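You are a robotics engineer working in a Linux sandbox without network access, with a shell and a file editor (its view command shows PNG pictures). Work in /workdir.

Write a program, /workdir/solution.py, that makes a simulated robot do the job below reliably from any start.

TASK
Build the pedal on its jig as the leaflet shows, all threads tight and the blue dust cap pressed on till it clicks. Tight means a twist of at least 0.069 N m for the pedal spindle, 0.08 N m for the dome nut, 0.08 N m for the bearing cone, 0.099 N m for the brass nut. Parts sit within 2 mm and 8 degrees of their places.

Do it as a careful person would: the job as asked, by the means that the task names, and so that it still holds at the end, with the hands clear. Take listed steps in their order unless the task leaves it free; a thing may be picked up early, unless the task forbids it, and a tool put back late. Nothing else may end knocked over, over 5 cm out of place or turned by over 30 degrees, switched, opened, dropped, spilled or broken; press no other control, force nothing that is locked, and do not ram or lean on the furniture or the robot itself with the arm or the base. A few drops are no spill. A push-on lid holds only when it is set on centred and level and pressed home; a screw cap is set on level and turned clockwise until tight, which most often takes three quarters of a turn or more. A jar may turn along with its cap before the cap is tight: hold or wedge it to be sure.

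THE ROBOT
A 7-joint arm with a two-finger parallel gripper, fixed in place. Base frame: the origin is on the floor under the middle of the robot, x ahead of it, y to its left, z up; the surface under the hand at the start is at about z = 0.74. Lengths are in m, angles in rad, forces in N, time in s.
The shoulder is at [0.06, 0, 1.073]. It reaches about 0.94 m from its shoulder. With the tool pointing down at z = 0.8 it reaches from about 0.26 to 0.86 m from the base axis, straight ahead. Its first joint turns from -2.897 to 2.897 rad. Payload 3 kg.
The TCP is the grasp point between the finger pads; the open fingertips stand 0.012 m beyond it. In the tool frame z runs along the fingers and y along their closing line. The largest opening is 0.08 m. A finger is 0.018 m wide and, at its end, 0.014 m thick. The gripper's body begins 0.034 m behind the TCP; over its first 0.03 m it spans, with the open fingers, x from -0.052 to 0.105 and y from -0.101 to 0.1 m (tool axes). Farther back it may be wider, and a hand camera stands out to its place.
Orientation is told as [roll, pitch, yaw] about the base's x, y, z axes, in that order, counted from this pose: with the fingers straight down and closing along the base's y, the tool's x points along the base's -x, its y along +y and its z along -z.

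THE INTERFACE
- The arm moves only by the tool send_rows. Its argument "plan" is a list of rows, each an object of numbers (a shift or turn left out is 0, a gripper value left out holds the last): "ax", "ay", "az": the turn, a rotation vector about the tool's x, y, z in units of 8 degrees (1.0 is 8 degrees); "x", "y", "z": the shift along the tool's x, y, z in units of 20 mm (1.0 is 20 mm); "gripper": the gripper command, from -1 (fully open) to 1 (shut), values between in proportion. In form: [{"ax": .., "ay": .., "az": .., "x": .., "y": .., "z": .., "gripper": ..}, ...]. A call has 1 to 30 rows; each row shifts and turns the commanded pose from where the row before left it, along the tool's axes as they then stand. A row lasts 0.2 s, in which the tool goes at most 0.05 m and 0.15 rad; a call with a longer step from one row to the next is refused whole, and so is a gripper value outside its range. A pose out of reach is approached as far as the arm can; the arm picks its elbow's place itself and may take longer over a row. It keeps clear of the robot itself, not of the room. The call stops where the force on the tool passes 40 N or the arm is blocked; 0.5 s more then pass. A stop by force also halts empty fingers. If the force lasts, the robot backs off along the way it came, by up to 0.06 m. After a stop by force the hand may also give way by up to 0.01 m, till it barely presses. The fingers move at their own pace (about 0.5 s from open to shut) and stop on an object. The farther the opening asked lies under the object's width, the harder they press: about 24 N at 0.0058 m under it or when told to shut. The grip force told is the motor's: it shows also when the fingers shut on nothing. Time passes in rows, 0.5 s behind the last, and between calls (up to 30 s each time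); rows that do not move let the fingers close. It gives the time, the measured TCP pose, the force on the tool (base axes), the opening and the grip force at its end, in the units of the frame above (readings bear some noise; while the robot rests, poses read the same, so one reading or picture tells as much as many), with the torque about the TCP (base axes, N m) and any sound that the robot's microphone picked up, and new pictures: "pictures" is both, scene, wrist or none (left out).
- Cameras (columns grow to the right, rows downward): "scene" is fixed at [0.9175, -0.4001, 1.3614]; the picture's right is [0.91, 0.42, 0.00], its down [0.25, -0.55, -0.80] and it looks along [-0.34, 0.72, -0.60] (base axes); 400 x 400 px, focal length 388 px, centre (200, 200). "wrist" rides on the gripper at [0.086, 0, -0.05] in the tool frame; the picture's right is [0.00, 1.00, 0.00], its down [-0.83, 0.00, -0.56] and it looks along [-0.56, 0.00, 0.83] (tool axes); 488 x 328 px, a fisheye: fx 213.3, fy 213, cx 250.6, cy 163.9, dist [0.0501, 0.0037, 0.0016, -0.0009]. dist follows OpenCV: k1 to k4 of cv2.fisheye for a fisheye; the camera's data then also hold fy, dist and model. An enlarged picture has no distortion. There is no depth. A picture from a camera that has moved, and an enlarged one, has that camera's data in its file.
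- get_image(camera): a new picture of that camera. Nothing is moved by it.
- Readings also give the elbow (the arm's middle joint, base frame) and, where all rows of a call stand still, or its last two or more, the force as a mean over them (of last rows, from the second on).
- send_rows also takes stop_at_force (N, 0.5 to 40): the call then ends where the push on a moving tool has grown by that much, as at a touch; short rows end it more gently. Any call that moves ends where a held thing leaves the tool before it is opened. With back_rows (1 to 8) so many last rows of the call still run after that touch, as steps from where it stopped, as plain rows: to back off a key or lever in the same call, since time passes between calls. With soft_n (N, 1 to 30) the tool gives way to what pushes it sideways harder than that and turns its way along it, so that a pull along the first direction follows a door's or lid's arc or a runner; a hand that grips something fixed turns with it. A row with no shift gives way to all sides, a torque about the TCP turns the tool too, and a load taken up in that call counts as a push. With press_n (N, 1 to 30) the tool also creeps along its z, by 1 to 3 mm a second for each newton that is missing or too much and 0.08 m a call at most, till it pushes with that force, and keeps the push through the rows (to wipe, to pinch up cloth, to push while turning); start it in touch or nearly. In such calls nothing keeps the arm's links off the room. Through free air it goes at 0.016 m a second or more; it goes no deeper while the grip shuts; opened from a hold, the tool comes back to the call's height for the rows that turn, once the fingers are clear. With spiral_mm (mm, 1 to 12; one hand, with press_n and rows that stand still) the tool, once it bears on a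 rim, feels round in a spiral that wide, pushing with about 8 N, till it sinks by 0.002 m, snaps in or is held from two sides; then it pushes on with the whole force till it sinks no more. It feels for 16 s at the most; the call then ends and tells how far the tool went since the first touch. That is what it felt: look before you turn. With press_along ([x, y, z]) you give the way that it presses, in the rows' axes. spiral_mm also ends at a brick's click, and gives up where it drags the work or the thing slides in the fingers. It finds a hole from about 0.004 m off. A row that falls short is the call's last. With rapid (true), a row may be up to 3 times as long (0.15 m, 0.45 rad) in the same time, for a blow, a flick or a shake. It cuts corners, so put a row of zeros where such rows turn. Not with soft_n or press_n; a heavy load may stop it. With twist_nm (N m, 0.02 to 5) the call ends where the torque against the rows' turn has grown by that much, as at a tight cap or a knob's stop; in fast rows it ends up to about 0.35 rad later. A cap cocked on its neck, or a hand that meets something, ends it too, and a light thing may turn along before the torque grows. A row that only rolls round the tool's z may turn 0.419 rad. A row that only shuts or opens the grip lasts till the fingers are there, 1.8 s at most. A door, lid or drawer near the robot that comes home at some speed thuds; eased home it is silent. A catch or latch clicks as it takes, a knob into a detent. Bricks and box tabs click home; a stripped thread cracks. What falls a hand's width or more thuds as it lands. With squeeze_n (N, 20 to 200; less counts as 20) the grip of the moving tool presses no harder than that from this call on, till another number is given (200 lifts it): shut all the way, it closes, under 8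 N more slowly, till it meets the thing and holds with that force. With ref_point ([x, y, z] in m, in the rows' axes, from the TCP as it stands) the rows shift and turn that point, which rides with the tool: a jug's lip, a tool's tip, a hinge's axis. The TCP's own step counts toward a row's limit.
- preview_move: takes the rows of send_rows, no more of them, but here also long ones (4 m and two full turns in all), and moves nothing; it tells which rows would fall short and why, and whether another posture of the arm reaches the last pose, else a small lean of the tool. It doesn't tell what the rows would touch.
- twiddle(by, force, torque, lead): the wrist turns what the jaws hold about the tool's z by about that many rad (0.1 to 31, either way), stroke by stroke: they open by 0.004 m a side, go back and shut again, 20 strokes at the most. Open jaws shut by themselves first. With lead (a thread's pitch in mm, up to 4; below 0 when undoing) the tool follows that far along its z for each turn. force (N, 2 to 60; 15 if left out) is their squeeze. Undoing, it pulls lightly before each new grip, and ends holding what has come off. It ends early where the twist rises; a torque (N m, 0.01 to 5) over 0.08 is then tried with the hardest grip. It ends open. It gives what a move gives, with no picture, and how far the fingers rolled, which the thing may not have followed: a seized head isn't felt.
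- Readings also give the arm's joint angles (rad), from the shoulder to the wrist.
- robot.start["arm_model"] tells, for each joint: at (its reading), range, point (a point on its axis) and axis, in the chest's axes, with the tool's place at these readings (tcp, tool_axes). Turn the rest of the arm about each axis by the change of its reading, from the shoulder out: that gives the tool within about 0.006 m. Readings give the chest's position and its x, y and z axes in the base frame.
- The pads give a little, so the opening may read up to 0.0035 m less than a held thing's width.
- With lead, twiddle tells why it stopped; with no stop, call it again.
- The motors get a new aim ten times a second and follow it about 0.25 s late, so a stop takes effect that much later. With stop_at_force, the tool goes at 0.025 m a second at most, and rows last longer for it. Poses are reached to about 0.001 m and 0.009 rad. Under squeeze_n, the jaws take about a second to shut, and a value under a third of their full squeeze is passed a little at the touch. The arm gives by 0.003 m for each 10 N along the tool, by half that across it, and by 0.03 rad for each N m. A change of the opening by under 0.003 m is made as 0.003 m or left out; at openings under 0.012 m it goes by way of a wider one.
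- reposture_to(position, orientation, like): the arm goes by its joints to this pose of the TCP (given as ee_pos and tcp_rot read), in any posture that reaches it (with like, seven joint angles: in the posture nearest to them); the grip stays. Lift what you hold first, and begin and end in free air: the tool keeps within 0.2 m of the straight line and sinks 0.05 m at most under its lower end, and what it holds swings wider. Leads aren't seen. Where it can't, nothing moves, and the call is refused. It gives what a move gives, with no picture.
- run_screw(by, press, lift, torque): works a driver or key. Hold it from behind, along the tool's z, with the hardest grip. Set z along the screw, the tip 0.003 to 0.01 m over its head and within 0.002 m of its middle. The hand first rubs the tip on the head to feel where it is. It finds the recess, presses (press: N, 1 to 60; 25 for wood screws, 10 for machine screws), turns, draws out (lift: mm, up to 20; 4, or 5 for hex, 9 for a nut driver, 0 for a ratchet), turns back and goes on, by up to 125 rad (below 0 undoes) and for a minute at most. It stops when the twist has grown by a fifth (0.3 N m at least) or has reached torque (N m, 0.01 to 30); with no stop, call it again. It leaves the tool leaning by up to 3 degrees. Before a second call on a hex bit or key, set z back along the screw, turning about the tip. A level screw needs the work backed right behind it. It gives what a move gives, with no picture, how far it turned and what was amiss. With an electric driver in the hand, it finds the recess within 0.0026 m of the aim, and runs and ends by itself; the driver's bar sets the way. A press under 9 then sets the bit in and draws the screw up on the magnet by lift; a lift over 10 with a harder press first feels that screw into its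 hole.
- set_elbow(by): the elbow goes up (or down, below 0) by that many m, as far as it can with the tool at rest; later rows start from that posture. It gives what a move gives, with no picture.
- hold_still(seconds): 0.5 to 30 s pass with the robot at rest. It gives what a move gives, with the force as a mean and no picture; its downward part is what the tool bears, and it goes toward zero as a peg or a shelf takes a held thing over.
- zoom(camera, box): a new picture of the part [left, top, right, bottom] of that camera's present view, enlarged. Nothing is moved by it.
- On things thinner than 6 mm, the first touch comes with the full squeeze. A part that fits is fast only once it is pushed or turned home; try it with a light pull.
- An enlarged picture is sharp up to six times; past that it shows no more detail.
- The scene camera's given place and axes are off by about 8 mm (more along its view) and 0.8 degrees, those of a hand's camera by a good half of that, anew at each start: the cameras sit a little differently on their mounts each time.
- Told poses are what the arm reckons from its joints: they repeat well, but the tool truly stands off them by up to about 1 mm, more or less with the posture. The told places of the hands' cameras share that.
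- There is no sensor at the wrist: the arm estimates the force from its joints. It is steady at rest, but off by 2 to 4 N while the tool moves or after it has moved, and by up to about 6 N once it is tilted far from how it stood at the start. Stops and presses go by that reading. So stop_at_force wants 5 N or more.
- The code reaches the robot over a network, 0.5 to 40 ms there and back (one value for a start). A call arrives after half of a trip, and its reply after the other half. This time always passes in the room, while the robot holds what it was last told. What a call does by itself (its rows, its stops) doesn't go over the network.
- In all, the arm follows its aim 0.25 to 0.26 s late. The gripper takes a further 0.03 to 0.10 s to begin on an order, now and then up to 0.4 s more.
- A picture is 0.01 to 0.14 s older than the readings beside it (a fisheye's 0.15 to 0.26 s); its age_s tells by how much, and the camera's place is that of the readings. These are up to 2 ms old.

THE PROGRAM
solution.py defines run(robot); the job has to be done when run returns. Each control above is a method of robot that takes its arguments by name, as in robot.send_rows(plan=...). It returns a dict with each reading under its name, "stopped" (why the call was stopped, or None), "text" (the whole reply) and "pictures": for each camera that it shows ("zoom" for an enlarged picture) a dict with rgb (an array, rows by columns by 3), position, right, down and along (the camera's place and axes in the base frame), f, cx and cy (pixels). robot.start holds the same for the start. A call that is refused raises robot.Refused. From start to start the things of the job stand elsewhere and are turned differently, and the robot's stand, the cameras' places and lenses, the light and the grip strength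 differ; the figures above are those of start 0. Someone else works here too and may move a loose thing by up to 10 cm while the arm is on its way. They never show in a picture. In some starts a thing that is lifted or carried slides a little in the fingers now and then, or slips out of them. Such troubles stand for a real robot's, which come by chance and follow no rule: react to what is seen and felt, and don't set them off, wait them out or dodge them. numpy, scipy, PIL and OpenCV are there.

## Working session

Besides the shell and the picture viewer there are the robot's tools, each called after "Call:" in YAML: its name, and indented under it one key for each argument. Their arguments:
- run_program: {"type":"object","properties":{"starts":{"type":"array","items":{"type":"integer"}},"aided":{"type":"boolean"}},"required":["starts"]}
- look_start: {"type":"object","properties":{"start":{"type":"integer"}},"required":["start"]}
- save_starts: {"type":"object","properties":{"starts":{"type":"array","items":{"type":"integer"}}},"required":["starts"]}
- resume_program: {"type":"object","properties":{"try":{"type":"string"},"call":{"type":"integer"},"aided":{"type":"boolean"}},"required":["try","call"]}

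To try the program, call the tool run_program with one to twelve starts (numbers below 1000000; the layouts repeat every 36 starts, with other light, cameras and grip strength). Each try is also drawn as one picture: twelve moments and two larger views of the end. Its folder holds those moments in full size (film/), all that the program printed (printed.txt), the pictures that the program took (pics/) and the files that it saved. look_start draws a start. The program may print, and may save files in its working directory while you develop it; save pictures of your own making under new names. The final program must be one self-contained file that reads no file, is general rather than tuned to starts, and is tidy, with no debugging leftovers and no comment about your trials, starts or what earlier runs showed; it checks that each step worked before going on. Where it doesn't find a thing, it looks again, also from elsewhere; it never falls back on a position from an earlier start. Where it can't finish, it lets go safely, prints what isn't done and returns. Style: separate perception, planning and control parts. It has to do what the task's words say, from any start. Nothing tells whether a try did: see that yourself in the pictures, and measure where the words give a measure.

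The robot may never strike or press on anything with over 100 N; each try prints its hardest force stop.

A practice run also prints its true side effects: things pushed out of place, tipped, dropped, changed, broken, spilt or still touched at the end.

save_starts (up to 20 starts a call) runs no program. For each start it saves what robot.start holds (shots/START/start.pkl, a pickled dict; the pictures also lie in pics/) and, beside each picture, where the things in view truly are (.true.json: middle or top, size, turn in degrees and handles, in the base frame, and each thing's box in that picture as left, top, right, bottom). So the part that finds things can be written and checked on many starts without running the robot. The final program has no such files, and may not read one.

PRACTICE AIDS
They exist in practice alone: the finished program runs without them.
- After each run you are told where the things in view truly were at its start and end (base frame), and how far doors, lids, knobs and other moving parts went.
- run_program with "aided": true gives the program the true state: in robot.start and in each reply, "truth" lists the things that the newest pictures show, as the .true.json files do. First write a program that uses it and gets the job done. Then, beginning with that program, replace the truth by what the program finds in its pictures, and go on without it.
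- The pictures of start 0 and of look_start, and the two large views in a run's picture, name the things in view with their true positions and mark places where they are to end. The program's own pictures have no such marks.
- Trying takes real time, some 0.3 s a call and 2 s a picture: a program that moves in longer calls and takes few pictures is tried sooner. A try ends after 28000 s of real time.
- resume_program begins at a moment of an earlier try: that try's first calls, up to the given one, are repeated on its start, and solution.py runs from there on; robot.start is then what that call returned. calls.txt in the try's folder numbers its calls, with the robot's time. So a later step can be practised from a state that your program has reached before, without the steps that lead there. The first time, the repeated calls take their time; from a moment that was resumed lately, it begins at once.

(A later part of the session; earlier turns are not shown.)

```bash
cd /workdir && cat src/20_world.py src/30_view.py src/32_fit.py
```

```text
class Thing:
    """Something on the bench. It has no pose while its place is unknown."""

    def __init__(self, name, kind, pose=None, deck=None, home=None):
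        self.name, self.kind, self.shape, self.pose = name, kind, kind.shape, pose
        self.deck = deck    # half length, half width and height of a flat top that things can stand on
        self.home = home    # the board that has a peg for it, and its place there

    @property
    def centre(self):
        return self.pose(self.shape.centre)

    def uprightness(self, pose):
        """1 if it is the right way up in that pose, 0 if it lies and -1 if it is upside down."""
        return abs(pose.R[2, 2]) if self.kind.reversible else pose.R[2, 2]


class World:
    """What the robot knows of the bench."""

    def __init__(self):
        self.level = 0.74
        self.jig = Thing('jig', JIG, deck=(0.056, 0.037, 0.012))
        self.leaflet = Thing('leaflet', LEAFLET)
        self.boards = [Thing('board', kind, deck=(0.087, 0.117, 0.01)) for kind in BOARDS]
        self.clutter = []
        self.built = []         # the parts of the steps that are done
        self.table = None       # the corners of the table's top
        self.parts = [Thing(name, KINDS[name], home=(board, np.array(place) * MM))
                      for board, stock in zip(self.boards, STOCK) for name, *place in stock]

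    def known(self, without=()):
        things = [self.jig, self.leaflet] + self.boards + self.clutter + self.parts
        return [thing for thing in things if thing.pose is not None and thing not in without]

    def bodies(self, without=()):
        return [(thing.shape, thing.pose) for thing in self.known(without)]

    def floor(self, points):
        """Height of the table, board or jig base under each point."""
        heights = np.full(np.shape(points)[:-1], self.level)
        for thing in [self.jig] + self.boards:
            if thing.pose is not None:
                local = (points - thing.pose.p) @ thing.pose.R
                heights[(np.abs(local[..., :2]) < thing.deck[:2]).all(-1)] = self.level + thing.deck[2]
        return heights

    def taken(self, part, pose):
        """Whether another part fills the room that this one would take in that pose."""
        core = pose(part.shape.core)
        return any(np.mean(other.shape.distance(other.pose.inv()(core)) < 0) > 0.6
                   for other in self.parts if other is not part and other.pose is not None)

    def bears(self, part, pose):
        """Whether the part could lie there, on the table or on something that stands on it."""
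        corners = pose(part.shape.hull)
        on_table = cv2.pointPolygonTest(np.float32(self.table[:, :2]), pose(part.shape.centre)[:2], True) > -6 * MM
        return on_table and -6 * MM < (corners[:, 2] - self.floor(corners)).min() < 6 * MM

    def loose(self):
        return [part for part in self.parts if part not in self.built]

    def fixed(self):
        return [self.jig, self.leaflet] + self.boards + self.built

    def part_for(self, step):
        return next(part for part in self.loose() if part.name == step.part)

    def peg(self, part):
        board, place = part.home
        return board.pose @ Pose(place)

    def on_peg(self, part, within=8 * MM):
        return part.pose is not None and np.linalg.norm(self.peg(part)(part.shape.centre) - part.centre) < within

    def mate(self, step):
        return self.jig if step.mate is None else self.built[step.mate]

    def seat(self, step, height=None):
        """The pose of a step's part in line with its mate's mouth, at its seat or another height (mm)."""
        mate = self.mate(step).pose
        mouth = mate([step.x * MM, 0, self.level + step.entry * MM - mate.p[2]])
        height = step.seat if height is None else height
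        yaw = mate.yaw if self.mate(step).kind.period else self.jig.pose.yaw
        return upright([*mouth[:2], self.level + height * MM], yaw + step.turn * DEG)

    def height(self, pose):
        """Of a pose above the bench, in mm."""
        return (pose.p[2] - self.level) / MM

    def in_line(self, part, step, below):
        """Whether the part stands in line with its seat, with its foot under that height."""
        if part.pose is None:
            return False
        seat = self.seat(step, self.height(part.pose))
        off = np.linalg.norm(part.centre - seat(part.shape.centre))
        return off < (3.5 if step.x else 2) * MM and part.pose.tilt < 8 * DEG and step.seat - 2 < self.height(part.pose) < below

    def support(self, part, point):
        """The height of what a part would rest on at that point: a peg of its kind, or the floor."""
        pegs = [self.peg(other).p for other in self.parts if other.kind is part.kind]
        return next((peg[2] for peg in pegs if np.linalg.norm((peg - point)[:2]) < 6 * MM), self.floor(point))

    def settled(self, part, pose, sight=Z):
        """The nearest pose along a line of sight in which the part rests flat on something, or None."""
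        centre = pose(part.shape.centre)
        R = turn_onto(pose.R @ part.kind.nearest_rest(pose.R[2]), Z) @ pose.R
        pose = Pose(centre - R @ part.shape.centre, R)
        lowest = pose(part.shape.hull)[:, 2].min()
        for reach in sorted(np.arange(-24, 25, 2) * MM, key=abs):
            height = self.support(part, centre + reach * sight / sight[2])
            if abs(lowest + reach - height) < 1.1 * MM:
                return pose.shifted((height - lowest) * sight / sight[2])
        return None
# ----------------------------------------------------------------------------------------------
# Perception
# ----------------------------------------------------------------------------------------------

class View:
    """A picture with its camera. Pixel (0, 0) is the top left corner of the first pixel."""

    def __init__(self, picture):
        self.rgb = np.ascontiguousarray(picture['rgb'])
        self.size = np.array(self.rgb.shape[1::-1])
        axes = np.array([picture['right'], picture['down'], picture['along']], float).T
        self.told = Pose(picture['position'], Rotation.from_matrix(axes).as_matrix())
        self.pose = self.told
        self.swivel = Pose()    # from the real camera to this picture's
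        self.f = np.array([picture['f'], picture.get('fy', picture['f'])], float)
        self.c = np.array([picture['cx'], picture['cy']], float)
        self.dist = np.array(picture['dist'], float) if picture.get('model') == 'fisheye' else None
        self.hand = []          # the hand's shapes and their poses in the camera's frame

    def _bent(self, angle):
        return angle * (1 + sum(k * angle ** (2 * i + 2) for i, k in enumerate(self.dist)))

    def project(self, points, pose=None):
        pose = pose or self.pose
        q = (points - pose.p) @ pose.R
        if self.dist is None:
            return q[..., :2] / np.maximum(q[..., 2:], 1e-4) * self.f + self.c
        r = np.maximum(np.linalg.norm(q[..., :2], axis=-1, keepdims=True), 1e-9)
        return q[..., :2] / r * self._bent(np.arctan2(r, q[..., 2:])) * self.f + self.c

    def rays(self, pixels):
        q = (np.asarray(pixels, float) - self.c) / self.f
        r = np.maximum(np.linalg.norm(q, axis=-1, keepdims=True), 1e-9)
        angles = np.linspace(0, 1.5, 300)
        angle = np.arctan(r) if self.dist is None else np.interp(r, self._bent(angles), angles)
        return np.concatenate([q / r * np.sin(angle), np.cos(angle)], -1) @ self.pose.R.T

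    def on_level(self, pixels, z):
        rays = self.rays(pixels)
        return self.pose.p + rays * (z - self.pose.p[2]) / np.minimum(rays[..., 2:], -1e-3)

    def inside(self, pixels, margin=2):
        return ((pixels > margin) & (pixels < self.size - margin)).all(-1)

    def scale(self, point):
        """Pixels per metre at a point."""
        way = point - self.pose.p
        return self.f[0] / (np.linalg.norm(way) if self.dist is not None else max(way @ self.pose.R[:, 2], 0.02))

    def tone(self):
        """Brightness and two colour differences on a logarithmic scale."""
        r, g, b = cv2.split(cv2.log(cv2.GaussianBlur(self.rgb.astype(np.float32), (0, 0), 0.7) + 14))
        return cv2.merge([(r + g + b) / 3, r - b, 1.2 * (g - (r + b) / 2)])

    def colours(self):
        """The colour class of each pixel, judged against the bench's wood."""
        r, g, b = cv2.split(cv2.log(cv2.GaussianBlur(self.rgb.astype(np.float32), (0, 0), 1.0) + 6))
        light, red, blue = (r + g + b) / 3, r - g, b - g
        probes = np.stack([light[::5, ::5], red[::5, ::5], blue[::5, ::5]], -1).reshape(-1, 3)
        wood = probes[(probes[:, 1] > 0.08) & (probes[:, 2] < -0.15) & (probes[:, 2] > -0.6)]
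        if len(wood) > 0.05 * len(probes):
            wood = np.median(wood[wood[:, 0] <= np.percentile(wood[:, 0], 60)], 0)
        else:
            wood = np.median(probes[:, 0]), 0.25, -0.3
        light, red, blue = light - wood[0], red - wood[1], blue - wood[2]
        classes = np.full(light.shape, WOOD, np.uint8)
        grey = blue - red > 0.27
        for colour, where in ((BOARD, (light > 0.1) & (red < -0.03)), (METAL, grey),
                              (BLACK, (light < -0.95) | grey & (light < -0.45)), (TEAL, red < -0.35),
                              (BLUE, blue > 0.48), (BRASS, blue < -0.17), (AMBER, (blue < -0.25) & (red > 0.13)),
                              (RED, red + blue > 0.3), (UNSEEN, self.rgb.max(2) == 0)):
            classes[where] = colour
        return classes

    def busy(self):
        """Where the picture has sharper edges than wood has."""
        slope = sum(cv2.Sobel(self.tone, cv2.CV_32F, *order) ** 2 for order in ((1, 0), (0, 1))).sum(2)
        seen = cv2.erode(np.uint8(self.colours != UNSEEN), np.ones((15, 15), np.uint8)) > 0
        return seen & (slope > (8 * 0.045) ** 2)

    def crop(self, points, margin, pixel=0.0):
        """The part around the points, with pixels no finer than `pixel`; None if they are out of view."""
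        points = np.atleast_2d(points)
        scale, pixels = self.scale(points.mean(0)), self.project(points)
        low = np.maximum(pixels.min(0) - margin * scale, 0).astype(int)
        high = np.minimum(pixels.max(0) + margin * scale, self.size).astype(int)
        size = ((high - low) / max(1, pixel * scale)).astype(int)
        if (size < 12).any():
            return None
        window, part = np.s_[low[1]:high[1], low[0]:high[0]], copy.copy(self)
        part.__dict__.pop('tone', None)
        part.rgb = cv2.resize(self.rgb[window], tuple(size), interpolation=cv2.INTER_AREA)
        part.colours = cv2.resize(self.colours[window], tuple(size), interpolation=cv2.INTER_NEAREST_EXACT)
        part.size, part.f, part.c = size, self.f * size / (high - low), (self.c - low) * size / (high - low)
        return part

    def colour_at(self, points):
        pixels = self.project(points)
        column, row = np.moveaxis(np.clip(pixels, 0, self.size - 1).astype(int), -1, 0)
        ahead = (points - self.pose.p) @ self.pose.R[:, 2] > 0
        return np.where(self.inside(pixels) & ahead, self.colours[row, column], UNSEEN)

    def covered(self, solids, grow):
        """The pixels that the convex solids (arrays of corners) cover, widened by `grow` pixels."""
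        mask = np.zeros(self.rgb.shape[:2], np.uint8)
        for corners in solids:
            pixels = np.clip(self.project(corners), -1e4, 1e4).astype(np.int32)
            cv2.fillConvexPoly(mask, cv2.convexHull(pixels), 1)
        return cv2.dilate(mask, np.ones((2 * grow + 1,) * 2, np.uint8)) > 0

    def hidden(self, points, others=()):
        """Which of the points the hand or the other (shape, pose) pairs hide."""
        return hidden_from(self.pose.p, points, [(s, self.pose @ p) for s, p in self.hand] + list(others))


def hidden_from(eye, points, bodies):
    """Which of the points the (shape, pose) pairs hide from an eye."""
    hidden, rays = np.zeros(len(points), bool), unit(points - eye)
    for shape, pose in bodies:
        to_centre = pose(shape.centre) - eye
        near = ~hidden & (to_centre @ to_centre - (rays @ to_centre) ** 2 < (shape.radius + MM) ** 2)
        if near.any():
            back = pose.inv()
            hidden[near] = shape.hides(back(points[near]), back(eye))
    return hidden


def sample(image, pixels):
    pixels = (pixels - 0.5).astype(np.float32)
    return cv2.remap(image, pixels[..., 0], pixels[..., 1], cv2.INTER_LINEAR, borderMode=cv2.BORDER_REPLICATE)


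def visible_contour(view, shape, pose, others=(), most=500):
    """Points and tangents (shape's frame) of the shape's edges that show in the view."""
    eye = pose.inv()(view.pose.p)
    points, tangents = shape.contour(eye)
    keep = np.flatnonzero(view.inside(view.project(pose(points))))
    keep = keep[::1 + len(keep) // (2 * most)]
    keep = keep[~shape.hides(points[keep], eye)]
    keep = keep[~view.hidden(pose(points[keep]), others)]
    return points[keep], tangents[keep]


def image_normals(view, points, tangents):
    pixels = view.project(points)
    run = unit(view.project(points + 1e-4 * tangents) - pixels)
    return pixels, np.stack([-run[:, 1], run[:, 0]], 1)


def find_edges(view, pixels, normals, reach):
    """Offset along each normal to the best edge within `reach` pixels, and that edge's strength."""
    step = max(0.5, reach / 14)
    offsets = np.arange(-round(reach / step) - 3, round(reach / step) + 4) * step
    lines = pixels[:, None] + offsets[None, :, None] * normals[:, None]
    run = np.stack([normals[:, 1], -normals[:, 0]], 1)[:, None]
    profile = sum(sample(view.tone, lines + k * run) for k in (-1.5, 0, 1.5)) / 3
    k = 2 if step < 0.8 else 1
    slope = np.linalg.norm(profile[:, 2 * k:] - profile[:, :-2 * k], axis=2)
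    offsets = offsets[k:-k]
    mid, left, right = slope[:, 1:-1], slope[:, :-2], slope[:, 2:]
    merit = (mid >= left) * (mid > right) * np.sqrt(mid) * np.exp(-0.7 * (offsets[1:-1] / reach) ** 2)
    best = (np.arange(len(pixels)), merit.argmax(1))
    curve = np.minimum(left[best] - 2 * mid[best] + right[best], -1e-6)
    fine = np.clip(0.5 * (left[best] - right[best]) / curve, -0.5, 0.5)
    return offsets[1:-1][best[1]] + fine * step, mid[best] * (merit[best] > 0)


def edge_weight(strength):
    return np.clip((strength - 0.025) / 0.1, 0, 1)


def robust(residuals, reach):
    return 1 / (1 + (residuals / (0.35 * reach)) ** 2) ** 2


def measure_edges(view, shape, pose, reach, others=(), raw=False):
    """Compares the shape's edges with the picture's.

    Gives for each edge point its place, the direction in which a shift would show, how far
    along that the picture's edge lies (metres) and how much that edge can be trusted.
    """
    if raw:
        points, tangents = shape.edges[:, :3], shape.edges[:, 3:]
        keep = view.inside(view.project(pose(points)))
        points, tangents = points[keep], tangents[keep]
    else:
        points, tangents = visible_contour(view, shape, pose, others)
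    if len(points) < 4:
        return None
    points = pose(points)
    pixels, normals = image_normals(view, points, tangents @ pose.R.T)
    gradient = np.stack([((view.project(points + 1e-5 * e) - pixels) * normals).sum(1) for e in (X, Y, Z)], 1)
    scale = np.linalg.norm(gradient, axis=1) / 1e-5
    offset, strength = find_edges(view, pixels, normals, max(1.5, reach * np.median(scale)))
    return points, unit(gradient), offset / scale, edge_weight(strength), 1 / np.median(scale)


def fit_pose(shape, pose, views, spread, others=(), reaches=(3, 2, 1.3, 0.8, 0.5, 0.35), prior=None,
             axes=None, pivot=None, slack=0.15 * MM):
    """Moves a pose until the shape's edges lie on those of the pictures.

    `spread` holds the prior's deviations (three in mm, three in degrees) along `axes`, and
    `pivot` is the point of the shape that they refer to. Each view may be off by `slack`.
    """
    prior = prior or pose
    axes = np.eye(3) if axes is None else axes
    pivot = shape.centre if pivot is None else pivot
    frame = np.kron(np.eye(2), axes)
    stiffness = frame @ np.diag(1 / (np.array(spread) * np.repeat([MM, DEG], 3)) ** 2) @ frame.T
    for reach in np.array(reaches) * MM:
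        centre = pose(pivot)
        found = [m for m in (measure_edges(view, shape, pose, reach, others) for view in views) if m]
        drift = np.r_[centre - prior(pivot), rotvec(pose.R @ prior.R.T)]
        jacobians = [np.hstack([m[1], np.cross(m[0] - centre, m[1])]) for m in found]
        step, shifts = np.zeros(6), np.zeros((len(found), 3))
        for rounds in range(6):
            H, g, blocks = stiffness.copy(), -stiffness @ drift, []
            for (_, _, offset, trust, pixel), J, shift in zip(found, jacobians, shifts):
                width = max(reach, 1.5 * pixel) * (2 if rounds == 0 else 1)
                noise = max(0.5 * pixel, 0.06 * MM, 0.12 * reach)
                w = trust * robust(offset - J @ step - J[:, :3] @ shift, width) * min(1, 60 / len(J)) / noise ** 2
                Hv, gv = J.T @ (J * w[:, None]), J.T @ (w * offset)
                inverse = np.linalg.inv(Hv[:3, :3] + np.eye(3) / slack ** 2)
                H += Hv - Hv[:, :3] @ inverse @ Hv[:3]
                g += gv - Hv[:, :3] @ inverse @ gv[:3]
                blocks.append((inverse, Hv, gv))
            step = np.linalg.solve(H, g)
            shifts = np.array([inverse @ (gv[:3] - Hv[:3] @ step) for inverse, Hv, gv in blocks]).reshape(-1, 3)
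        pose = pose.turned(step[3:], centre).shifted(step[:3])
    return pose


def edge_support(shape, pose, views, others=()):
    """The share of the shape's visible edges that the pictures confirm, and how many were tried.

    Edges of each direction have a say, so that one long straight edge proves little.
    """
    good, total = np.zeros((2, len(views), 4))
    for i, view in enumerate(views):
        found = measure_edges(view, shape, pose, 0.8 * MM, others)
        if found:
            _, ways, offset, trust, pixel = found
            across = ways @ view.pose.R[:, :2] @ [1, 1j]
            bins = np.round((np.angle(across) - np.angle(np.sum(across ** 2)) / 2) * 4 / math.pi).astype(int) % 4
            hits = np.minimum(1, 2.5 * trust) * np.exp(-0.5 * (offset / max(0.3 * MM, 0.7 * pixel)) ** 2)
            good[i], total[i] = np.bincount(bins, hits, 4), np.bincount(bins, minlength=4)
    return np.sum(good / np.sqrt(np.maximum(total, 1))) / max(np.sqrt(total).sum(), 1), total.sum()


class Calibration:
    """How the wrist camera truly sits on the hand, and the offsets of the joints' readings."""

    PRIOR = np.r_[4 * MM, 4 * MM, 6 * MM, [0.6 * DEG] * 3, [0.001] * 5]

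    def __init__(self, kinematics):
        self.kinematics = kinematics
        self.values = np.zeros(11)

    @property
    def camera(self):
        return Pose(self.values[:3], rot(self.values[3:6]))

    def arm(self, joints):
        """The transform from the told frame to the true one in this posture."""
        points, axes = self.kinematics.axes(joints)
        turns = axes[1:6] * self.values[6:, None]
        return Pose(np.cross(points[1:6], turns).sum(0), rot(turns.sum(0)))

    def apply(self, view):
        view.pose = self.arm(view.joints) @ view.told @ self.camera @ view.swivel
        back = (CAMERA_MOUNT @ self.camera @ view.swivel).inv()
        view.tool = view.pose @ back
        view.hand = [(PALM, back)] + [(FINGERS[s], back @ Pose(s * view.opening / 2 * Y)) for s in FINGERS]

    def solve(self, jig, jig_views, finger_views):
        """Fits the calibration and the jig's pose to views of the jig and of the fingers."""
        rows = []
        for view in jig_views:
            matcher = Matcher(JIG, [view], jig(JIG.shape.centre), 0.02, 2 * MM)
            shift = matcher.best(jig, 1.5 * MM * lattice(13, 13, 0))[1].p - jig.p
            found = measure_edges(view, JIG.shape, jig, MM)
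            if found:
                points, ways, _, trust, pixel = found
                rows.append(self._rows(view, (points, ways, ways @ shift, np.ones_like(trust), pixel), jig, 20 * MM))
        level = jig.p[2]
        jig = self._adjust(jig, rows, 20 * MM, level)
        for i, reach in enumerate(np.array([3, 2, 1.3, 0.8, 1.5, 1, 0.7, 0.5, 0.35, 0.3]) * MM):
            rows = []
            for view in jig_views + finger_views * (i > 3):
                self.apply(view)
                of_jig = any(view is v for v in jig_views)
                targets = [(JIG.shape, jig)] if of_jig else [(s, view.pose @ p) for s, p in view.hand[1:]]
                for shape, pose in targets:
                    found = measure_edges(view, shape, pose, reach, raw=not of_jig)
                    if found:
                        rows.append(self._rows(view, found, jig if of_jig else None, reach))
            jig = self._adjust(jig, rows, reach, level)
        for view in jig_views + finger_views:
            self.apply(view)
        return jig

    def _adjust(self, jig, rows, reach, level):
        stiffness = np.diag(1 / np.r_[self.PRIOR, 20 * MM, 20 * MM, MM, 0.1] ** 2)
        step, shifts = np.zeros(15), np.zeros((len(rows), 3))
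        for rounds in range(6):
            H, g, blocks = stiffness.copy(), -stiffness @ np.r_[self.values, 0, 0, jig.p[2] - level, 0], []
            for (J, S, offset, weight, slack), shift in zip(rows, shifts):
                w = weight * robust(offset - J @ step - S @ shift, reach * (2 if rounds == 0 else 1))
                cross = S.T @ (J * w[:, None])
                inverse = np.linalg.inv(S.T @ (S * w[:, None]) + np.eye(3) / slack ** 2)
                own = S.T @ (w * offset)
                H += J.T @ (J * w[:, None]) - cross.T @ inverse @ cross
                g += J.T @ (w * offset) - cross.T @ inverse @ own
                blocks.append((inverse, cross, own))
            step = np.linalg.solve(H, g)
            shifts = np.array([inverse @ (own - cross @ step) for inverse, cross, own in blocks])
        self.values += step[:11]
        return jig.turned(step[14] * Z).shifted(step[11:14])

    def _rows(self, view, found, jig, reach):
        points, ways, offset, trust, pixel = found
        J = np.zeros((len(points), 15))
        J[:, :3] = -ways @ view.pose.R
        J[:, 3:6] = -np.cross(points - view.pose.p, ways) @ view.pose.R
        if jig is not None:
            for k, (point, axis) in enumerate(list(zip(*self.kinematics.axes(view.joints)))[1:6]):
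                J[:, 6 + k] = -np.cross(points - point, ways) @ axis
            J[:, 11:14] = ways
            J[:, 14] = np.cross(points - jig.p, ways)[:, 2]
        weight = trust * min(1, 60 / len(points)) / max(0.5 * pixel, 0.06 * MM, 0.12 * reach) ** 2
        return J, ways, offset, weight, (0.05 if jig is None else 0.15) * MM


class Eye:
    """Takes calibrated pictures."""

    def __init__(self, robot, arm):
        self.robot, self.arm = robot, arm
        self.calibration = arm.calibration
        picture = (robot.start.get('pictures') or {}).get('wrist')
        self.lens = View(picture or robot.get_image(camera='wrist')['pictures']['wrist'])

    def _wrap(self, picture):
        view = View(picture)
        view.joints, view.opening = self.arm.joints, self.arm.opening
        self.calibration.apply(view)
        return view

    def camera_at(self, tool):
        return tool @ CAMERA_MOUNT @ self.calibration.camera

    def wide(self):
        self.arm.settle()
        return self._wrap(self.robot.get_image(camera='wrist')['pictures']['wrist'])

    def window(self, points, tool):
        """The square of the wide picture that holds the points, or None if they lie outside it."""
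        pixels = self.lens.project(np.atleast_2d(points), self.camera_at(tool))
        low, high = np.maximum(pixels.min(0), 0), np.minimum(pixels.max(0), self.lens.size)
        if (high < low).any():
            return None
        half = np.clip((high - low).max() / 2, 28, 125)
        centre = np.clip((low + high) / 2, half, self.lens.size - half)
        return [float(x) for x in (*(centre - half), *(centre + half))]

    def close(self, points, margin=6 * MM):
        """An enlarged picture of the points and their surroundings, or None if they are out of view."""
        self.arm.settle()
        around = margin * np.vstack([np.eye(3), -np.eye(3)])
        window = self.window((np.atleast_2d(points)[:, None] + around).reshape(-1, 3), self.arm.pose)
        if window is None:
            return None
        view = self._wrap(self.robot.zoom(camera='wrist', box=window)['pictures']['zoom'])
        self.arm.sighted(view.tool)
        return view

    def panorama(self, frame, span, pixel=0.5 * MM):
        """Joins enlarged pictures into one that looks straight down on a rectangle of the bench."""
        wide = self.wide()
        eye, R = wide.pose.p, frame.R * [1, -1, -1]
        size = np.round(np.array(span) / pixel).astype(int)
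        centre = size / 2 - ((frame.p - eye) @ R)[:2] / pixel
        total = np.zeros((size[1], size[0], 4), np.float32)
        view = View(dict(rgb=total[..., :3], position=eye, right=R[:, 0], down=R[:, 1], along=R[:, 2],
                         f=(eye[2] - frame.p[2]) / pixel, cx=centre[0], cy=centre[1]))
        cuts = [steps(length, 0.31) * n for length, n in zip(span, size)]
        for xs, ys in itertools.product(*[zip(cut, cut[1:]) for cut in cuts]):
            corners = np.array(list(itertools.product(xs, ys)))
            tile = self.close(view.on_level(corners, frame.p[2]), 12 * MM)
            if tile is None:
                continue
            probes = np.stack(np.meshgrid(*[np.linspace(10, n - 10, 30) for n in tile.size]), -1)
            seen = wide.project(tile.pose.p + tile.rays(probes))
            gains = sample(wide.rgb, seen).sum(2) / (sample(tile.rgb, probes).sum(2) + 1.0)
            fade = [np.clip(np.minimum(np.arange(n), np.arange(n)[::-1]) / 40, 0, 1) for n in tile.size[::-1]]
            layer = np.dstack([tile.rgb * np.median(gains), np.ones(tile.size[::-1])]) * np.outer(*fade)[..., None]
            source = tile.project(view.on_level(corners, frame.p[2]))
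            warp = cv2.getPerspectiveTransform(np.float32(source - 0.5), np.float32(corners - 0.5))
            total += cv2.warpPerspective(layer.astype(np.float32), warp, tuple(map(int, size)))
        view.rgb = np.clip(total[..., :3] / np.maximum(total[..., 3:], 1e-6), 0, 255).astype(np.uint8)
        view.told, view.joints, view.opening = wide.told, wide.joints, wide.opening
        view.swivel = wide.pose.inv() @ view.pose
        self.calibration.apply(view)
        return view
```

```bash
cd /workdir && cat src/34_search.py src/36_bench.py src/38_close.py
```

```text
LIKELY, SURE = 0.3, 0.42    # likenesses from which a thing counts as found, and as found beyond doubt


class Matcher:
    """Scores rough poses of one kind of thing against the edges and colours of several views."""

    WAYS = 8

    def __init__(self, kind, views, centre, span, step, others=()):
        self.kind, self.step, self.others = kind, step, others
        self.maps = []
        around = centre + (kind.shape.radius + span) * np.array(list(itertools.product((-1, 1), (-1, 1), (0,))))
        around = np.vstack([around, centre + kind.shape.radius * Z])
        for view in views:
            if view.inside(view.project(centre), -0.5 * span * view.scale(centre)):
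                part = view.crop(around, 0.01, step / 3)
                if part is not None:
                    self.maps.append((part, self._cues(part, step * part.scale(centre))))

    def _cues(self, view, cell):
        """Nearness to an edge of each direction, and to the right colour."""
        dx, dy = (cv2.Sobel(view.tone, cv2.CV_32F, *order) / 8 for order in ((1, 0), (0, 1)))
        xx, xy, yy = (dx * dx).sum(2), (dx * dy).sum(2), (dy * dy).sum(2)
        slopes = [np.sqrt(np.abs(c * c * xx + 2 * c * s * xy + s * s * yy))
                  for c, s, _ in map(along, np.arange(self.WAYS) * math.pi / self.WAYS)]
        reach = np.ones((2 * max(1, round(cell / 3)) + 1,) * 2, np.uint8)
        cues = []
        for k, slope in enumerate(slopes):
            edge = np.clip((slope - 1.5 * slopes[k - self.WAYS // 2] - 0.008) / 0.035, 0, 1).astype(np.float32)
            near = cv2.GaussianBlur(cv2.dilate(edge, reach), (0, 0), cell / 3)
            cues.append(near - 0.6 * cv2.blur(near, (int(7 * cell) | 1,) * 2))
        cues.append(cv2.GaussianBlur(np.float32(view.colours == self.kind.colour), (0, 0), cell / 2))
        return np.array(cues)

    def scores(self, pose, shifts):
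        """The score of the pose under each of the shifts."""
        shape, total, weight = self.kind.shape, np.zeros(len(shifts)), 0
        centre = pose(shape.centre)
        for view, cues in self.maps:
            points, tangents = visible_contour(view, shape, pose, self.others, most=70)
            if len(points) < 8:
                continue
            pixels, normals = image_normals(view, pose(points), tangents @ pose.R.T)
            ways = np.round(np.arctan2(normals[:, 1], normals[:, 0]) / math.pi * self.WAYS).astype(int) % self.WAYS
            core = view.project(pose(shape.core[:20]))
            core = core[view.inside(core)]
            layers = np.r_[ways, np.full(len(core), self.WAYS)]
            shares = np.r_[np.ones(len(ways)), np.full(len(core), 0.35 * len(ways) / max(len(core), 1))]
            moved = np.round(view.project(centre + shifts) - view.project(centre)).astype(np.int32)
            pixels = np.vstack([pixels, core]).astype(np.int32)
            places = (layers * view.size[1] + pixels[:, 1]) * view.size[0] + pixels[:, 0]
            total += cues.take((moved[:, 1] * view.size[0] + moved[:, 0])[:, None] + places, mode='clip') @ shares
            weight += len(ways)
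        return total / (weight + 10)

    def best(self, pose, shifts):
        scores = self.scores(pose, shifts)
        return scores.max(), pose.shifted(shifts[scores.argmax()])

    def climb(self, score, pose, turn, level=False):
        """Turns and shifts a pose step by step while its score rises."""
        shifts = self.step * lattice(2, 2, 0 if level else 2) * 0.7
        axes = [Z] if level else [*pose.R.T[:2 if not self.kind.period else 3]]
        for _ in range(6):
            centre = pose(self.kind.shape.centre)
            tried = [pose] + [pose.turned(sign * turn * axis, centre) for axis in axes for sign in (1, -1)]
            gain, better = max((self.best(p, shifts) for p in tried), key=rating)
            if gain < score + 0.004:
                break
            score, pose = gain, better
        return score, pose


def lattice(*counts):
    return np.array(list(itertools.product(*[range(-n, n + 1) for n in counts])), float)


def likeness(kind, pose, views, others=()):
    """How well the views bear out that the thing has this pose, from 0 (not at all) to about 1."""
    support, count = edge_support(kind.shape, pose, views, others)
    core = pose(kind.shape.core)
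    colours = np.concatenate([view.colour_at(core[~view.hidden(core, others)]) for view in views] + [[]])
    share = np.sum(colours == kind.colour) / (np.sum(colours != UNSEEN) + 5)
    usual = 0.05 if kind.colour in (METAL, BOARD) else 0.35
    in_view = max([np.mean(view.colour_at(core) != UNSEEN) for view in views] + [0])
    return support * count / (count + 25) * (0.55 + 0.55 * min(1, share / usual)) * min(1, in_view / 0.6), count


def crops(views, kind, pose, margin=0.012):
    parts = [view.crop(pose(kind.shape.hull), margin) for view in views]
    return [part for part in parts if part is not None]


def search_step(kind):
    return np.clip(kind.shape.radius / 18, 0.8 * MM, 7 * MM)


def attitudes(kind, ups=None):
    return list(kind.orientations(1.7 * search_step(kind) / kind.shape.radius, ups))


def resting_poses(kind, eye, sight, world):
    """The ways in which the thing can rest with its middle on a line of sight."""
    shape, poses = kind.shape, []
    point = eye + sight * (world.level + 0.012 - eye[2]) / sight[2]
    floors = world.floor(point + 0.6 * shape.radius * lattice(1, 1, 0))
    for R, floor in itertools.product(attitudes(kind), {round(floor, 2): floor for floor in floors}.values()):
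        height = floor - ((shape.hull - shape.centre) @ R[2]).min()
        poses.append(Pose(eye + sight * (height - eye[2]) / sight[2] - R @ shape.centre, R))
    return poses


def search(kind, views, guesses, span, others=(), level=False):
    """Looks for a thing within `span` of some guessed poses. Gives the likeness and the best pose."""
    shape, step = kind.shape, search_step(kind)
    middles = np.array([guess(shape.centre) for guess in guesses])
    matcher = Matcher(kind, views, middles.mean(0), span + np.ptp(middles, axis=0).max() / 2, step,
                      [] if shape.radius > 0.03 else others)
    shifts = step * lattice(*[math.ceil(span / step)] * 2, 0)
    found = sorted((matcher.best(guess, shifts) for guess in guesses), key=lambda item: -item[0])
    distinct = found[:1]
    for score, pose in found:
        if score > 0.75 * found[0][0] and not any(alike(kind, pose, other, 0.35) for _, other in distinct):
            distinct.append((score, pose))
            if len(distinct) == (2 if level else 5):
                break
    results = []
    for score, pose in distinct:
        _, pose = matcher.climb(score, pose, 1.7 * step / shape.radius, level)
        parts = crops(views, kind, pose)
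        spread = (4, 4, 0.1, 0.05, 0.05, 5) if level else (4, 4, 4, 6, 6, 8)
        pose = fit_pose(shape, pose, parts, spread, others, np.array([1.2, 0.9, 0.6, 0.4]) * step / MM + 0.3)
        score, count = likeness(kind, pose, parts, others)
        results.append(((score - 0.25) * count ** 0.5 * (1 + 0.05 * pose.R[2, 2]), score, pose))
    return max(results, key=rating)[1:]


def alike(kind, a, b, angle):
    """Whether two poses show the thing in about the same place and attitude."""
    if np.linalg.norm(a(kind.shape.centre) - b(kind.shape.centre)) > angle * kind.shape.radius + 2 * MM:
        return False
    if not kind.period:
        cosine = a.R[:, 2] @ b.R[:, 2]
        return (abs(cosine) if kind.reversible else cosine) > math.cos(angle)
    return min((a @ twin).gap(b)[1] for twin in kind.twins) < angle



class Chart:
    """The colours that some views show on the bench's plane."""

    CELL = 4 * MM

    def __init__(self, views, centre, half):
        line = np.arange(-half, half, self.CELL)
        self.points = centre + np.stack([*np.meshgrid(line, line), np.zeros((len(line),) * 2)], -1)
        self.seen = np.array([view.colour_at(self.points) for view in views])

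    def share(self, *colours):
        """For each cell, the share of its views that show one of the colours."""
        return np.float32(np.isin(self.seen, colours).sum(0) / np.maximum((self.seen != UNSEEN).sum(0), 1))

    def place(self, stencil, yaws, allowed=True):
        """The level pose in which a stencil fits best, and the fit (0 to 1).

        The stencil is a list of colours, each with the polygons (mm) that are to show them.
        """
        half = 2 + int(max(np.hypot(*q) for _, polygons in stencil for p in polygons for q in p) * MM / self.CELL)
        shares, found = [self.share(*colours) for colours, _ in stencil], []
        for yaw in yaws:
            fit = np.float32(allowed)
            for share, (_, polygons) in zip(shares, stencil):
                kernel = np.zeros((2 * half + 1,) * 2, np.float32)
                outlines = [np.array(p) @ rot(yaw * Z)[:2, :2].T * MM / self.CELL + half for p in polygons]
                cv2.fillPoly(kernel, [np.int32(16 * outline) for outline in outlines], 1, shift=4)
                fit = fit * cv2.filter2D(share, -1, kernel / kernel.sum(), borderType=cv2.BORDER_CONSTANT)
            found.append((fit.max(), upright(self.points[np.unravel_index(fit.argmax(), fit.shape)], yaw)))
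        return max(found, key=rating)

    def table(self):
        """The corners of the table's top, as far as it was seen."""
        wood = cv2.morphologyEx(np.uint8(self.share(WOOD, BOARD) > 0), cv2.MORPH_OPEN, np.ones((5, 5), np.uint8))
        _, labels, stats, _ = cv2.connectedComponentsWithStats(wood)
        points = self.points[labels == 1 + stats[1:, cv2.CC_STAT_AREA].argmax()]
        return points[ConvexHull(points[:, :2]).vertices]


def spot_jig(view, level):
    """Roughly where the view shows the jig's teal base with wood around it; None if it does not."""
    chart = Chart([view], np.array([0, 0, level + 0.012]), 1.0)
    stencil = [((TEAL,), [ngon(12, 45)]), ((WOOD, BOARD), [ngon(12, 75), ngon(12, 125)])]
    fit, pose = chart.place(stencil, [0], np.linalg.norm(chart.points[..., :2], axis=-1) < 0.95)
    return fit, pose.p - 0.012 * Z


def find_leaflet(chart, views):
    """The pose at which the leaflet's white lower edge meets the wood, or None."""
    stencil = [((WOOD, BOARD), [rect(-210, 210, -22, -6)]), ((METAL,), [rect(-200, 200, 4, 14)]),
               ((WOOD,), [rect(-240, -220, 0, 12)]), ((WOOD,), [rect(220, 240, 0, 12)])]
    fit, pose = chart.place(stencil, np.arange(0, 360, 4) * DEG)
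    if fit < 0.4:
        return None
    return fit_pose(LEAFLET.shape, pose, views, (10, 10, 0.2, 0.05, 0.05, 3), reaches=(10, 8, 6, 4, 3), pivot=np.zeros(3))


def find_boards(world, views):
    """Places both boards; gives whether they showed clearly."""
    chart = Chart(views, world.jig.pose([0, 0, 0.01]), 0.5)
    stencil = [((BOARD,), [box(168, 228)]), ((WOOD, METAL, BLACK, TEAL), [box(184, 244), box(208, 268)])]
    allowed, outlines = np.ones(chart.points.shape[:2], bool), []
    for _ in world.boards:
        fit, pose = chart.place(stencil, np.arange(0, 180, 3) * DEG, allowed)
        if fit < 0.4:
            return False
        allowed &= np.linalg.norm(chart.points - pose.p, axis=-1) > 0.17
        pose = fit_pose(BLANK, pose.shifted(-0.01 * Z), views, (8, 8, 0.2, 0.05, 0.05, 4), reaches=(7, 5, 3, 2, 1.2))
        outlines.append([pose, pose.turned(math.pi * Z)])

    def merit(board, pose):
        if board.pose is not None:
            return -np.dot(board.pose.gap(pose), (10, 1))
        return sum(np.mean(view.colour_at(pose(part.home[1] + part.shape.core)) == part.kind.colour)
                   for part in world.parts if part.home[0] is board for view in views)

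    choices = [poses for order in (outlines, outlines[::-1]) for poses in itertools.product(*order)]
    for board, pose in zip(world.boards, max(choices, key=lambda poses: sum(map(merit, world.boards, poses)))):
        board.pose = pose
    return True


def find_fixtures(world, views):
    """Places the table, the leaflet and the boards; gives whether all of them showed."""
    chart = Chart(views, world.jig.pose.p, 0.56)
    world.table = chart.table()
    world.leaflet.pose = find_leaflet(chart, views) or world.leaflet.pose
    return find_boards(world, views) and world.leaflet.pose is not None


def blobs(world, view, mask, least):
    """The mask's patches on the table that no known thing explains: outlines (pixels) and areas (m^2)."""
    scale = view.scale(np.array([*view.pose.p[:2], world.level]))
    solids = [(view.pose @ pose)(shape.hull) for shape, pose in view.hand[1:]]
    for thing in world.known():
        pieces = list(map(thing.pose, thing.shape.corners))
        if thing.deck:
            base = pieces.pop(0)
            pieces += [base[[i, (i + 1) % 4, i + 4, (i + 1) % 4 + 4]] for i in range(4)]
        solids += pieces
    on_table = cv2.erode(np.uint8(view.covered([world.table], 0)), np.ones((5, 5), np.uint8))
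    mask = on_table * (mask & ~view.covered(solids, round(3 * MM * scale)))
    mask[view.covered([world.leaflet.pose(LEAFLET.shape.hull)], round(9 * MM * scale))] = 0
    for operation, size in ((cv2.MORPH_CLOSE, 3 * MM), (cv2.MORPH_OPEN, 2.5 * MM)):
        mask = cv2.morphologyEx(mask, operation, np.ones((int(size * scale) | 1,) * 2, np.uint8))
    outlines = cv2.findContours(mask, cv2.RETR_EXTERNAL, cv2.CHAIN_APPROX_NONE)[0]
    found = [(outline[:, 0] + 0.5, cv2.contourArea(outline) / scale ** 2) for outline in outlines]
    return [(outline, area) for outline, area in found if area > least]


def find_clutter(world, views):
    """Takes large unexplained patches for things that are in the hand's way."""
    world.clutter = []
    for view in views:
        for outline, _ in blobs(world, view, np.isin(view.colours, (BRASS, AMBER, RED)), 0.0025):
            corners = view.on_level(outline, world.level + 0.02)[:, :2] / MM
            corners = cv2.approxPolyDP(cv2.convexHull(np.float32(corners)), 4, True)[:, 0]
            if len(corners) > 2:
                shape = Shape(20).prism(corners.tolist(), 0, 50).done()
                world.clutter.append(Thing('clutter', Kind(shape, WOOD), Pose(world.level * Z)))


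def seek(part, world, views):
    """The likeness and pose of the best match for a part among the patches that nothing explains."""
    kind, radius = part.kind, part.shape.radius
    seeds = []
    for view in views:
        for penalty, mask in ((0, view.colours == kind.colour), (0.7, view.busy)):
            for outline, _ in blobs(world, view, mask, min(0.15 * radius ** 2, 60 * MM ** 2)):
                sight = view.rays((outline.min(0) + outline.max(0)) / 2)
                size = np.linalg.norm(np.ptp(view.on_level(outline, world.level + 0.01), axis=0)) / 2
                seeds.append((penalty + abs(math.log(size / radius)), view, sight, abs(size - radius)))
    best, tried = (0, None), []
    for _, view, sight, excess in sorted(seeds, key=rating):
        point = view.pose.p + sight * (world.level + 0.008 - view.pose.p[2]) / sight[2]
        if len(tried) < 10 and best[0] < SURE and all(np.linalg.norm(point - p) > 0.6 * radius for p in tried):
            tried.append(point)
            span = np.clip(excess + 0.2 * radius, 5 * MM, max(radius, 12 * MM))
            found = search(kind, views, resting_poses(kind, view.pose.p, sight, world), span, world.bodies())
            if found[0] > best[0] and world.bears(part, found[1]):
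                best = found
    return best


def find_on_peg(world, part, views):
    """The likeness and pose of the best match for a part that stands on its peg."""
    guesses = [world.peg(part) @ Pose(R=R) for R in attitudes(part.kind, [Z])]
    return search(part.kind, views, guesses, 3 * MM, world.bodies([part]), level=True)


def find_parts(world, views, parts):
    """Looks for each part where it was, or on its peg, and then for the others all over the table."""
    for part in parts:
        last, part.pose = part.pose, None
        score, pose = search(part.kind, views, [last], 3 * MM, world.bodies()) if last else find_on_peg(world, part, views)
        if score > LIKELY and not world.taken(part, pose):
            part.pose = pose
    find_clutter(world, views)
    for part in sorted(parts, key=lambda part: -part.shape.radius):
        if part.pose is None:
            score, pose = seek(part, world, views)
            if score > LIKELY and not world.taken(part, pose):
                part.pose = pose


FINE = (1.5, 1, 0.7, 0.5, 0.35)     # mm within which edges are sought, round by round
DOUBT = 0.09    # by how much an unexpected pose has to fit better than the expected one


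def polish(world, part, pose, views):
    """Refines a part's pose, taking it to rest flat on something unless the views speak against that.

    Gives the likeness, the pose and whether it rests so.
    """
    others, shape = world.bodies([part]), part.shape
    free = fit_pose(shape, pose, views, (2, 2, 2, 5, 5, 8), others, FINE)
    results = [(likeness(part.kind, free, views, others)[0] - DOUBT, free, False)]
    for guess in (pose, free):
        flat = world.settled(part, guess, views[-1].pose.p - guess(shape.centre))
        if flat:
            flat = fit_pose(shape, flat, views, (2, 2, 0.05 * len(views) ** 2, 0.2, 0.2, 8), others, (2, *FINE))
            results.append((likeness(part.kind, flat, views, others)[0], flat, True))
    return max(results, key=rating)


def examine(world, part, views):
    """Finds a part in near views of the place where it was; gives what `polish` gives."""
    guesses, found, eye = [part.pose], [part.pose], views[0].pose.p
    if world.on_peg(part, 0.03):
        found.append(find_on_peg(world, part, views)[1])
    if not world.on_peg(part):
        guesses += resting_poses(part.kind, eye, unit(part.centre - eye), world)
    found.append(search(part.kind, views, guesses, 5 * MM, world.bodies([part]))[1])
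    return max((polish(world, part, pose, views) for pose in found), key=rating)


def measure_hold(kind, hold, contact, views, others):
    """How a part sits in the jaws now, given how it sat and the point at which they touch it."""
    shape, tool = kind.shape, views[0].tool

    def fitted(pose, spread, prior):
        pose = fit_pose(shape, pose, views, spread, others, FINE, prior, tool.R, contact)
        return edge_support(shape, pose, views, others)[0], pose

    expected = tool @ hold
    firm = fitted(expected, (0.3, 0.15, 0.4, 0.5, 0.8, 0.5), expected)
    matcher = Matcher(kind, views[:1], expected(shape.centre), 0.012, max(MM, shape.radius / 40), others)
    slides = matcher.step * lattice(0, 0, math.ceil(0.012 / matcher.step))
    tilted = [expected.turned(angle * DEG * tool.R[:, 1], expected(contact)) for angle in range(-45, 46, 3)]
    guess = max((matcher.best(pose, slides) for pose in tilted), key=rating)[1]
    slid = fitted(guess, (1.5, 0.15, 5, 0.5, 15, 0.5), expected)
    return tool.inv() @ (slid if slid[0] > firm[0] + DOUBT else firm)[1]


def measure_seat(world, step, view, others):
    """How well a near view shows the mouth of a step's mate, and the step's entry pose as it shows there."""
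    mate, seat = world.mate(step), world.seat(step, step.entry)
    play = 1.5 * MM * (lattice(2, 1, 0) @ seat.R.T if step.x else lattice(0, 0, 0))
    spread = (1, 1, 0.05, 0.3, 0.3, 3 if mate in world.built else 0.1)
    fits = [fit_pose(mate.shape, mate.pose.shifted(shift), [view], spread, others, FINE, pivot=mate.pose.inv()(seat.p))
            for shift in play]
    support, seen = max(((edge_support(mate.shape, pose, [view], others)[0], pose) for pose in fits), key=rating)
    seen = seen @ mate.pose.inv() @ seat
    return support, upright([*seen.p[:2], seat.p[2]], seen.yaw) if support > LIKELY else seat


def find_in_line(world, part, step, views, expected):
    """Looks for a part on the line of its seat: upright at about the expected height, unless the views
    speak against that. Gives the likeness and the pose."""
    kind, shape, others, seat = part.kind, part.shape, world.bodies([part]), world.seat(step, expected)
    yaws = [Pose(R=rot(angle * DEG * Z)) for angle in ((0, 15, 30, 45) if kind.period == 60 else (0,))]

    def fitted(pose, spread):
        pose = fit_pose(shape, pose, views, spread, others, FINE)
        return likeness(kind, pose, views, others)[0], pose

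    if step.thread or step.snaps:
        near = [fitted(seat.shifted(rise * MM * Z) @ yaw, (0.1, 0.1, 1.5, 0.3, 0.3, 10))
                for yaw in yaws for rise in (-1, 0, 1)]
    else:
        play = 1.5 * MM * lattice(1 if step.x else 0, 0, 0) @ seat.R.T
        near = [fitted(seat.shifted(shift), (1, 1, 0.03, *[1 if step.x else 0.1] * 2, 5)) for shift in play]
    span = (step.entry + 3 - step.seat) * MM
    matcher = Matcher(kind, views, world.seat(step)(shape.centre) + span / 2 * Z, span, MM, others)
    bases = [world.seat(step).shifted(share * span * Z) @ yaw for share in steps(span, 8 * MM) for yaw in yaws]
    guesses = sorted((matcher.best(base, MM * lattice(3, 3, 4)) for base in bases), key=rating)[-2:]
    far = [fitted(matcher.climb(*guess, 6 * DEG)[1], (1.5, 1.5, 2, 8, 8, 10)) for guess in guesses]
    return max(near + [(score - DOUBT, pose) for score, pose in far if world.height(pose) > step.seat - 1], key=rating)
```

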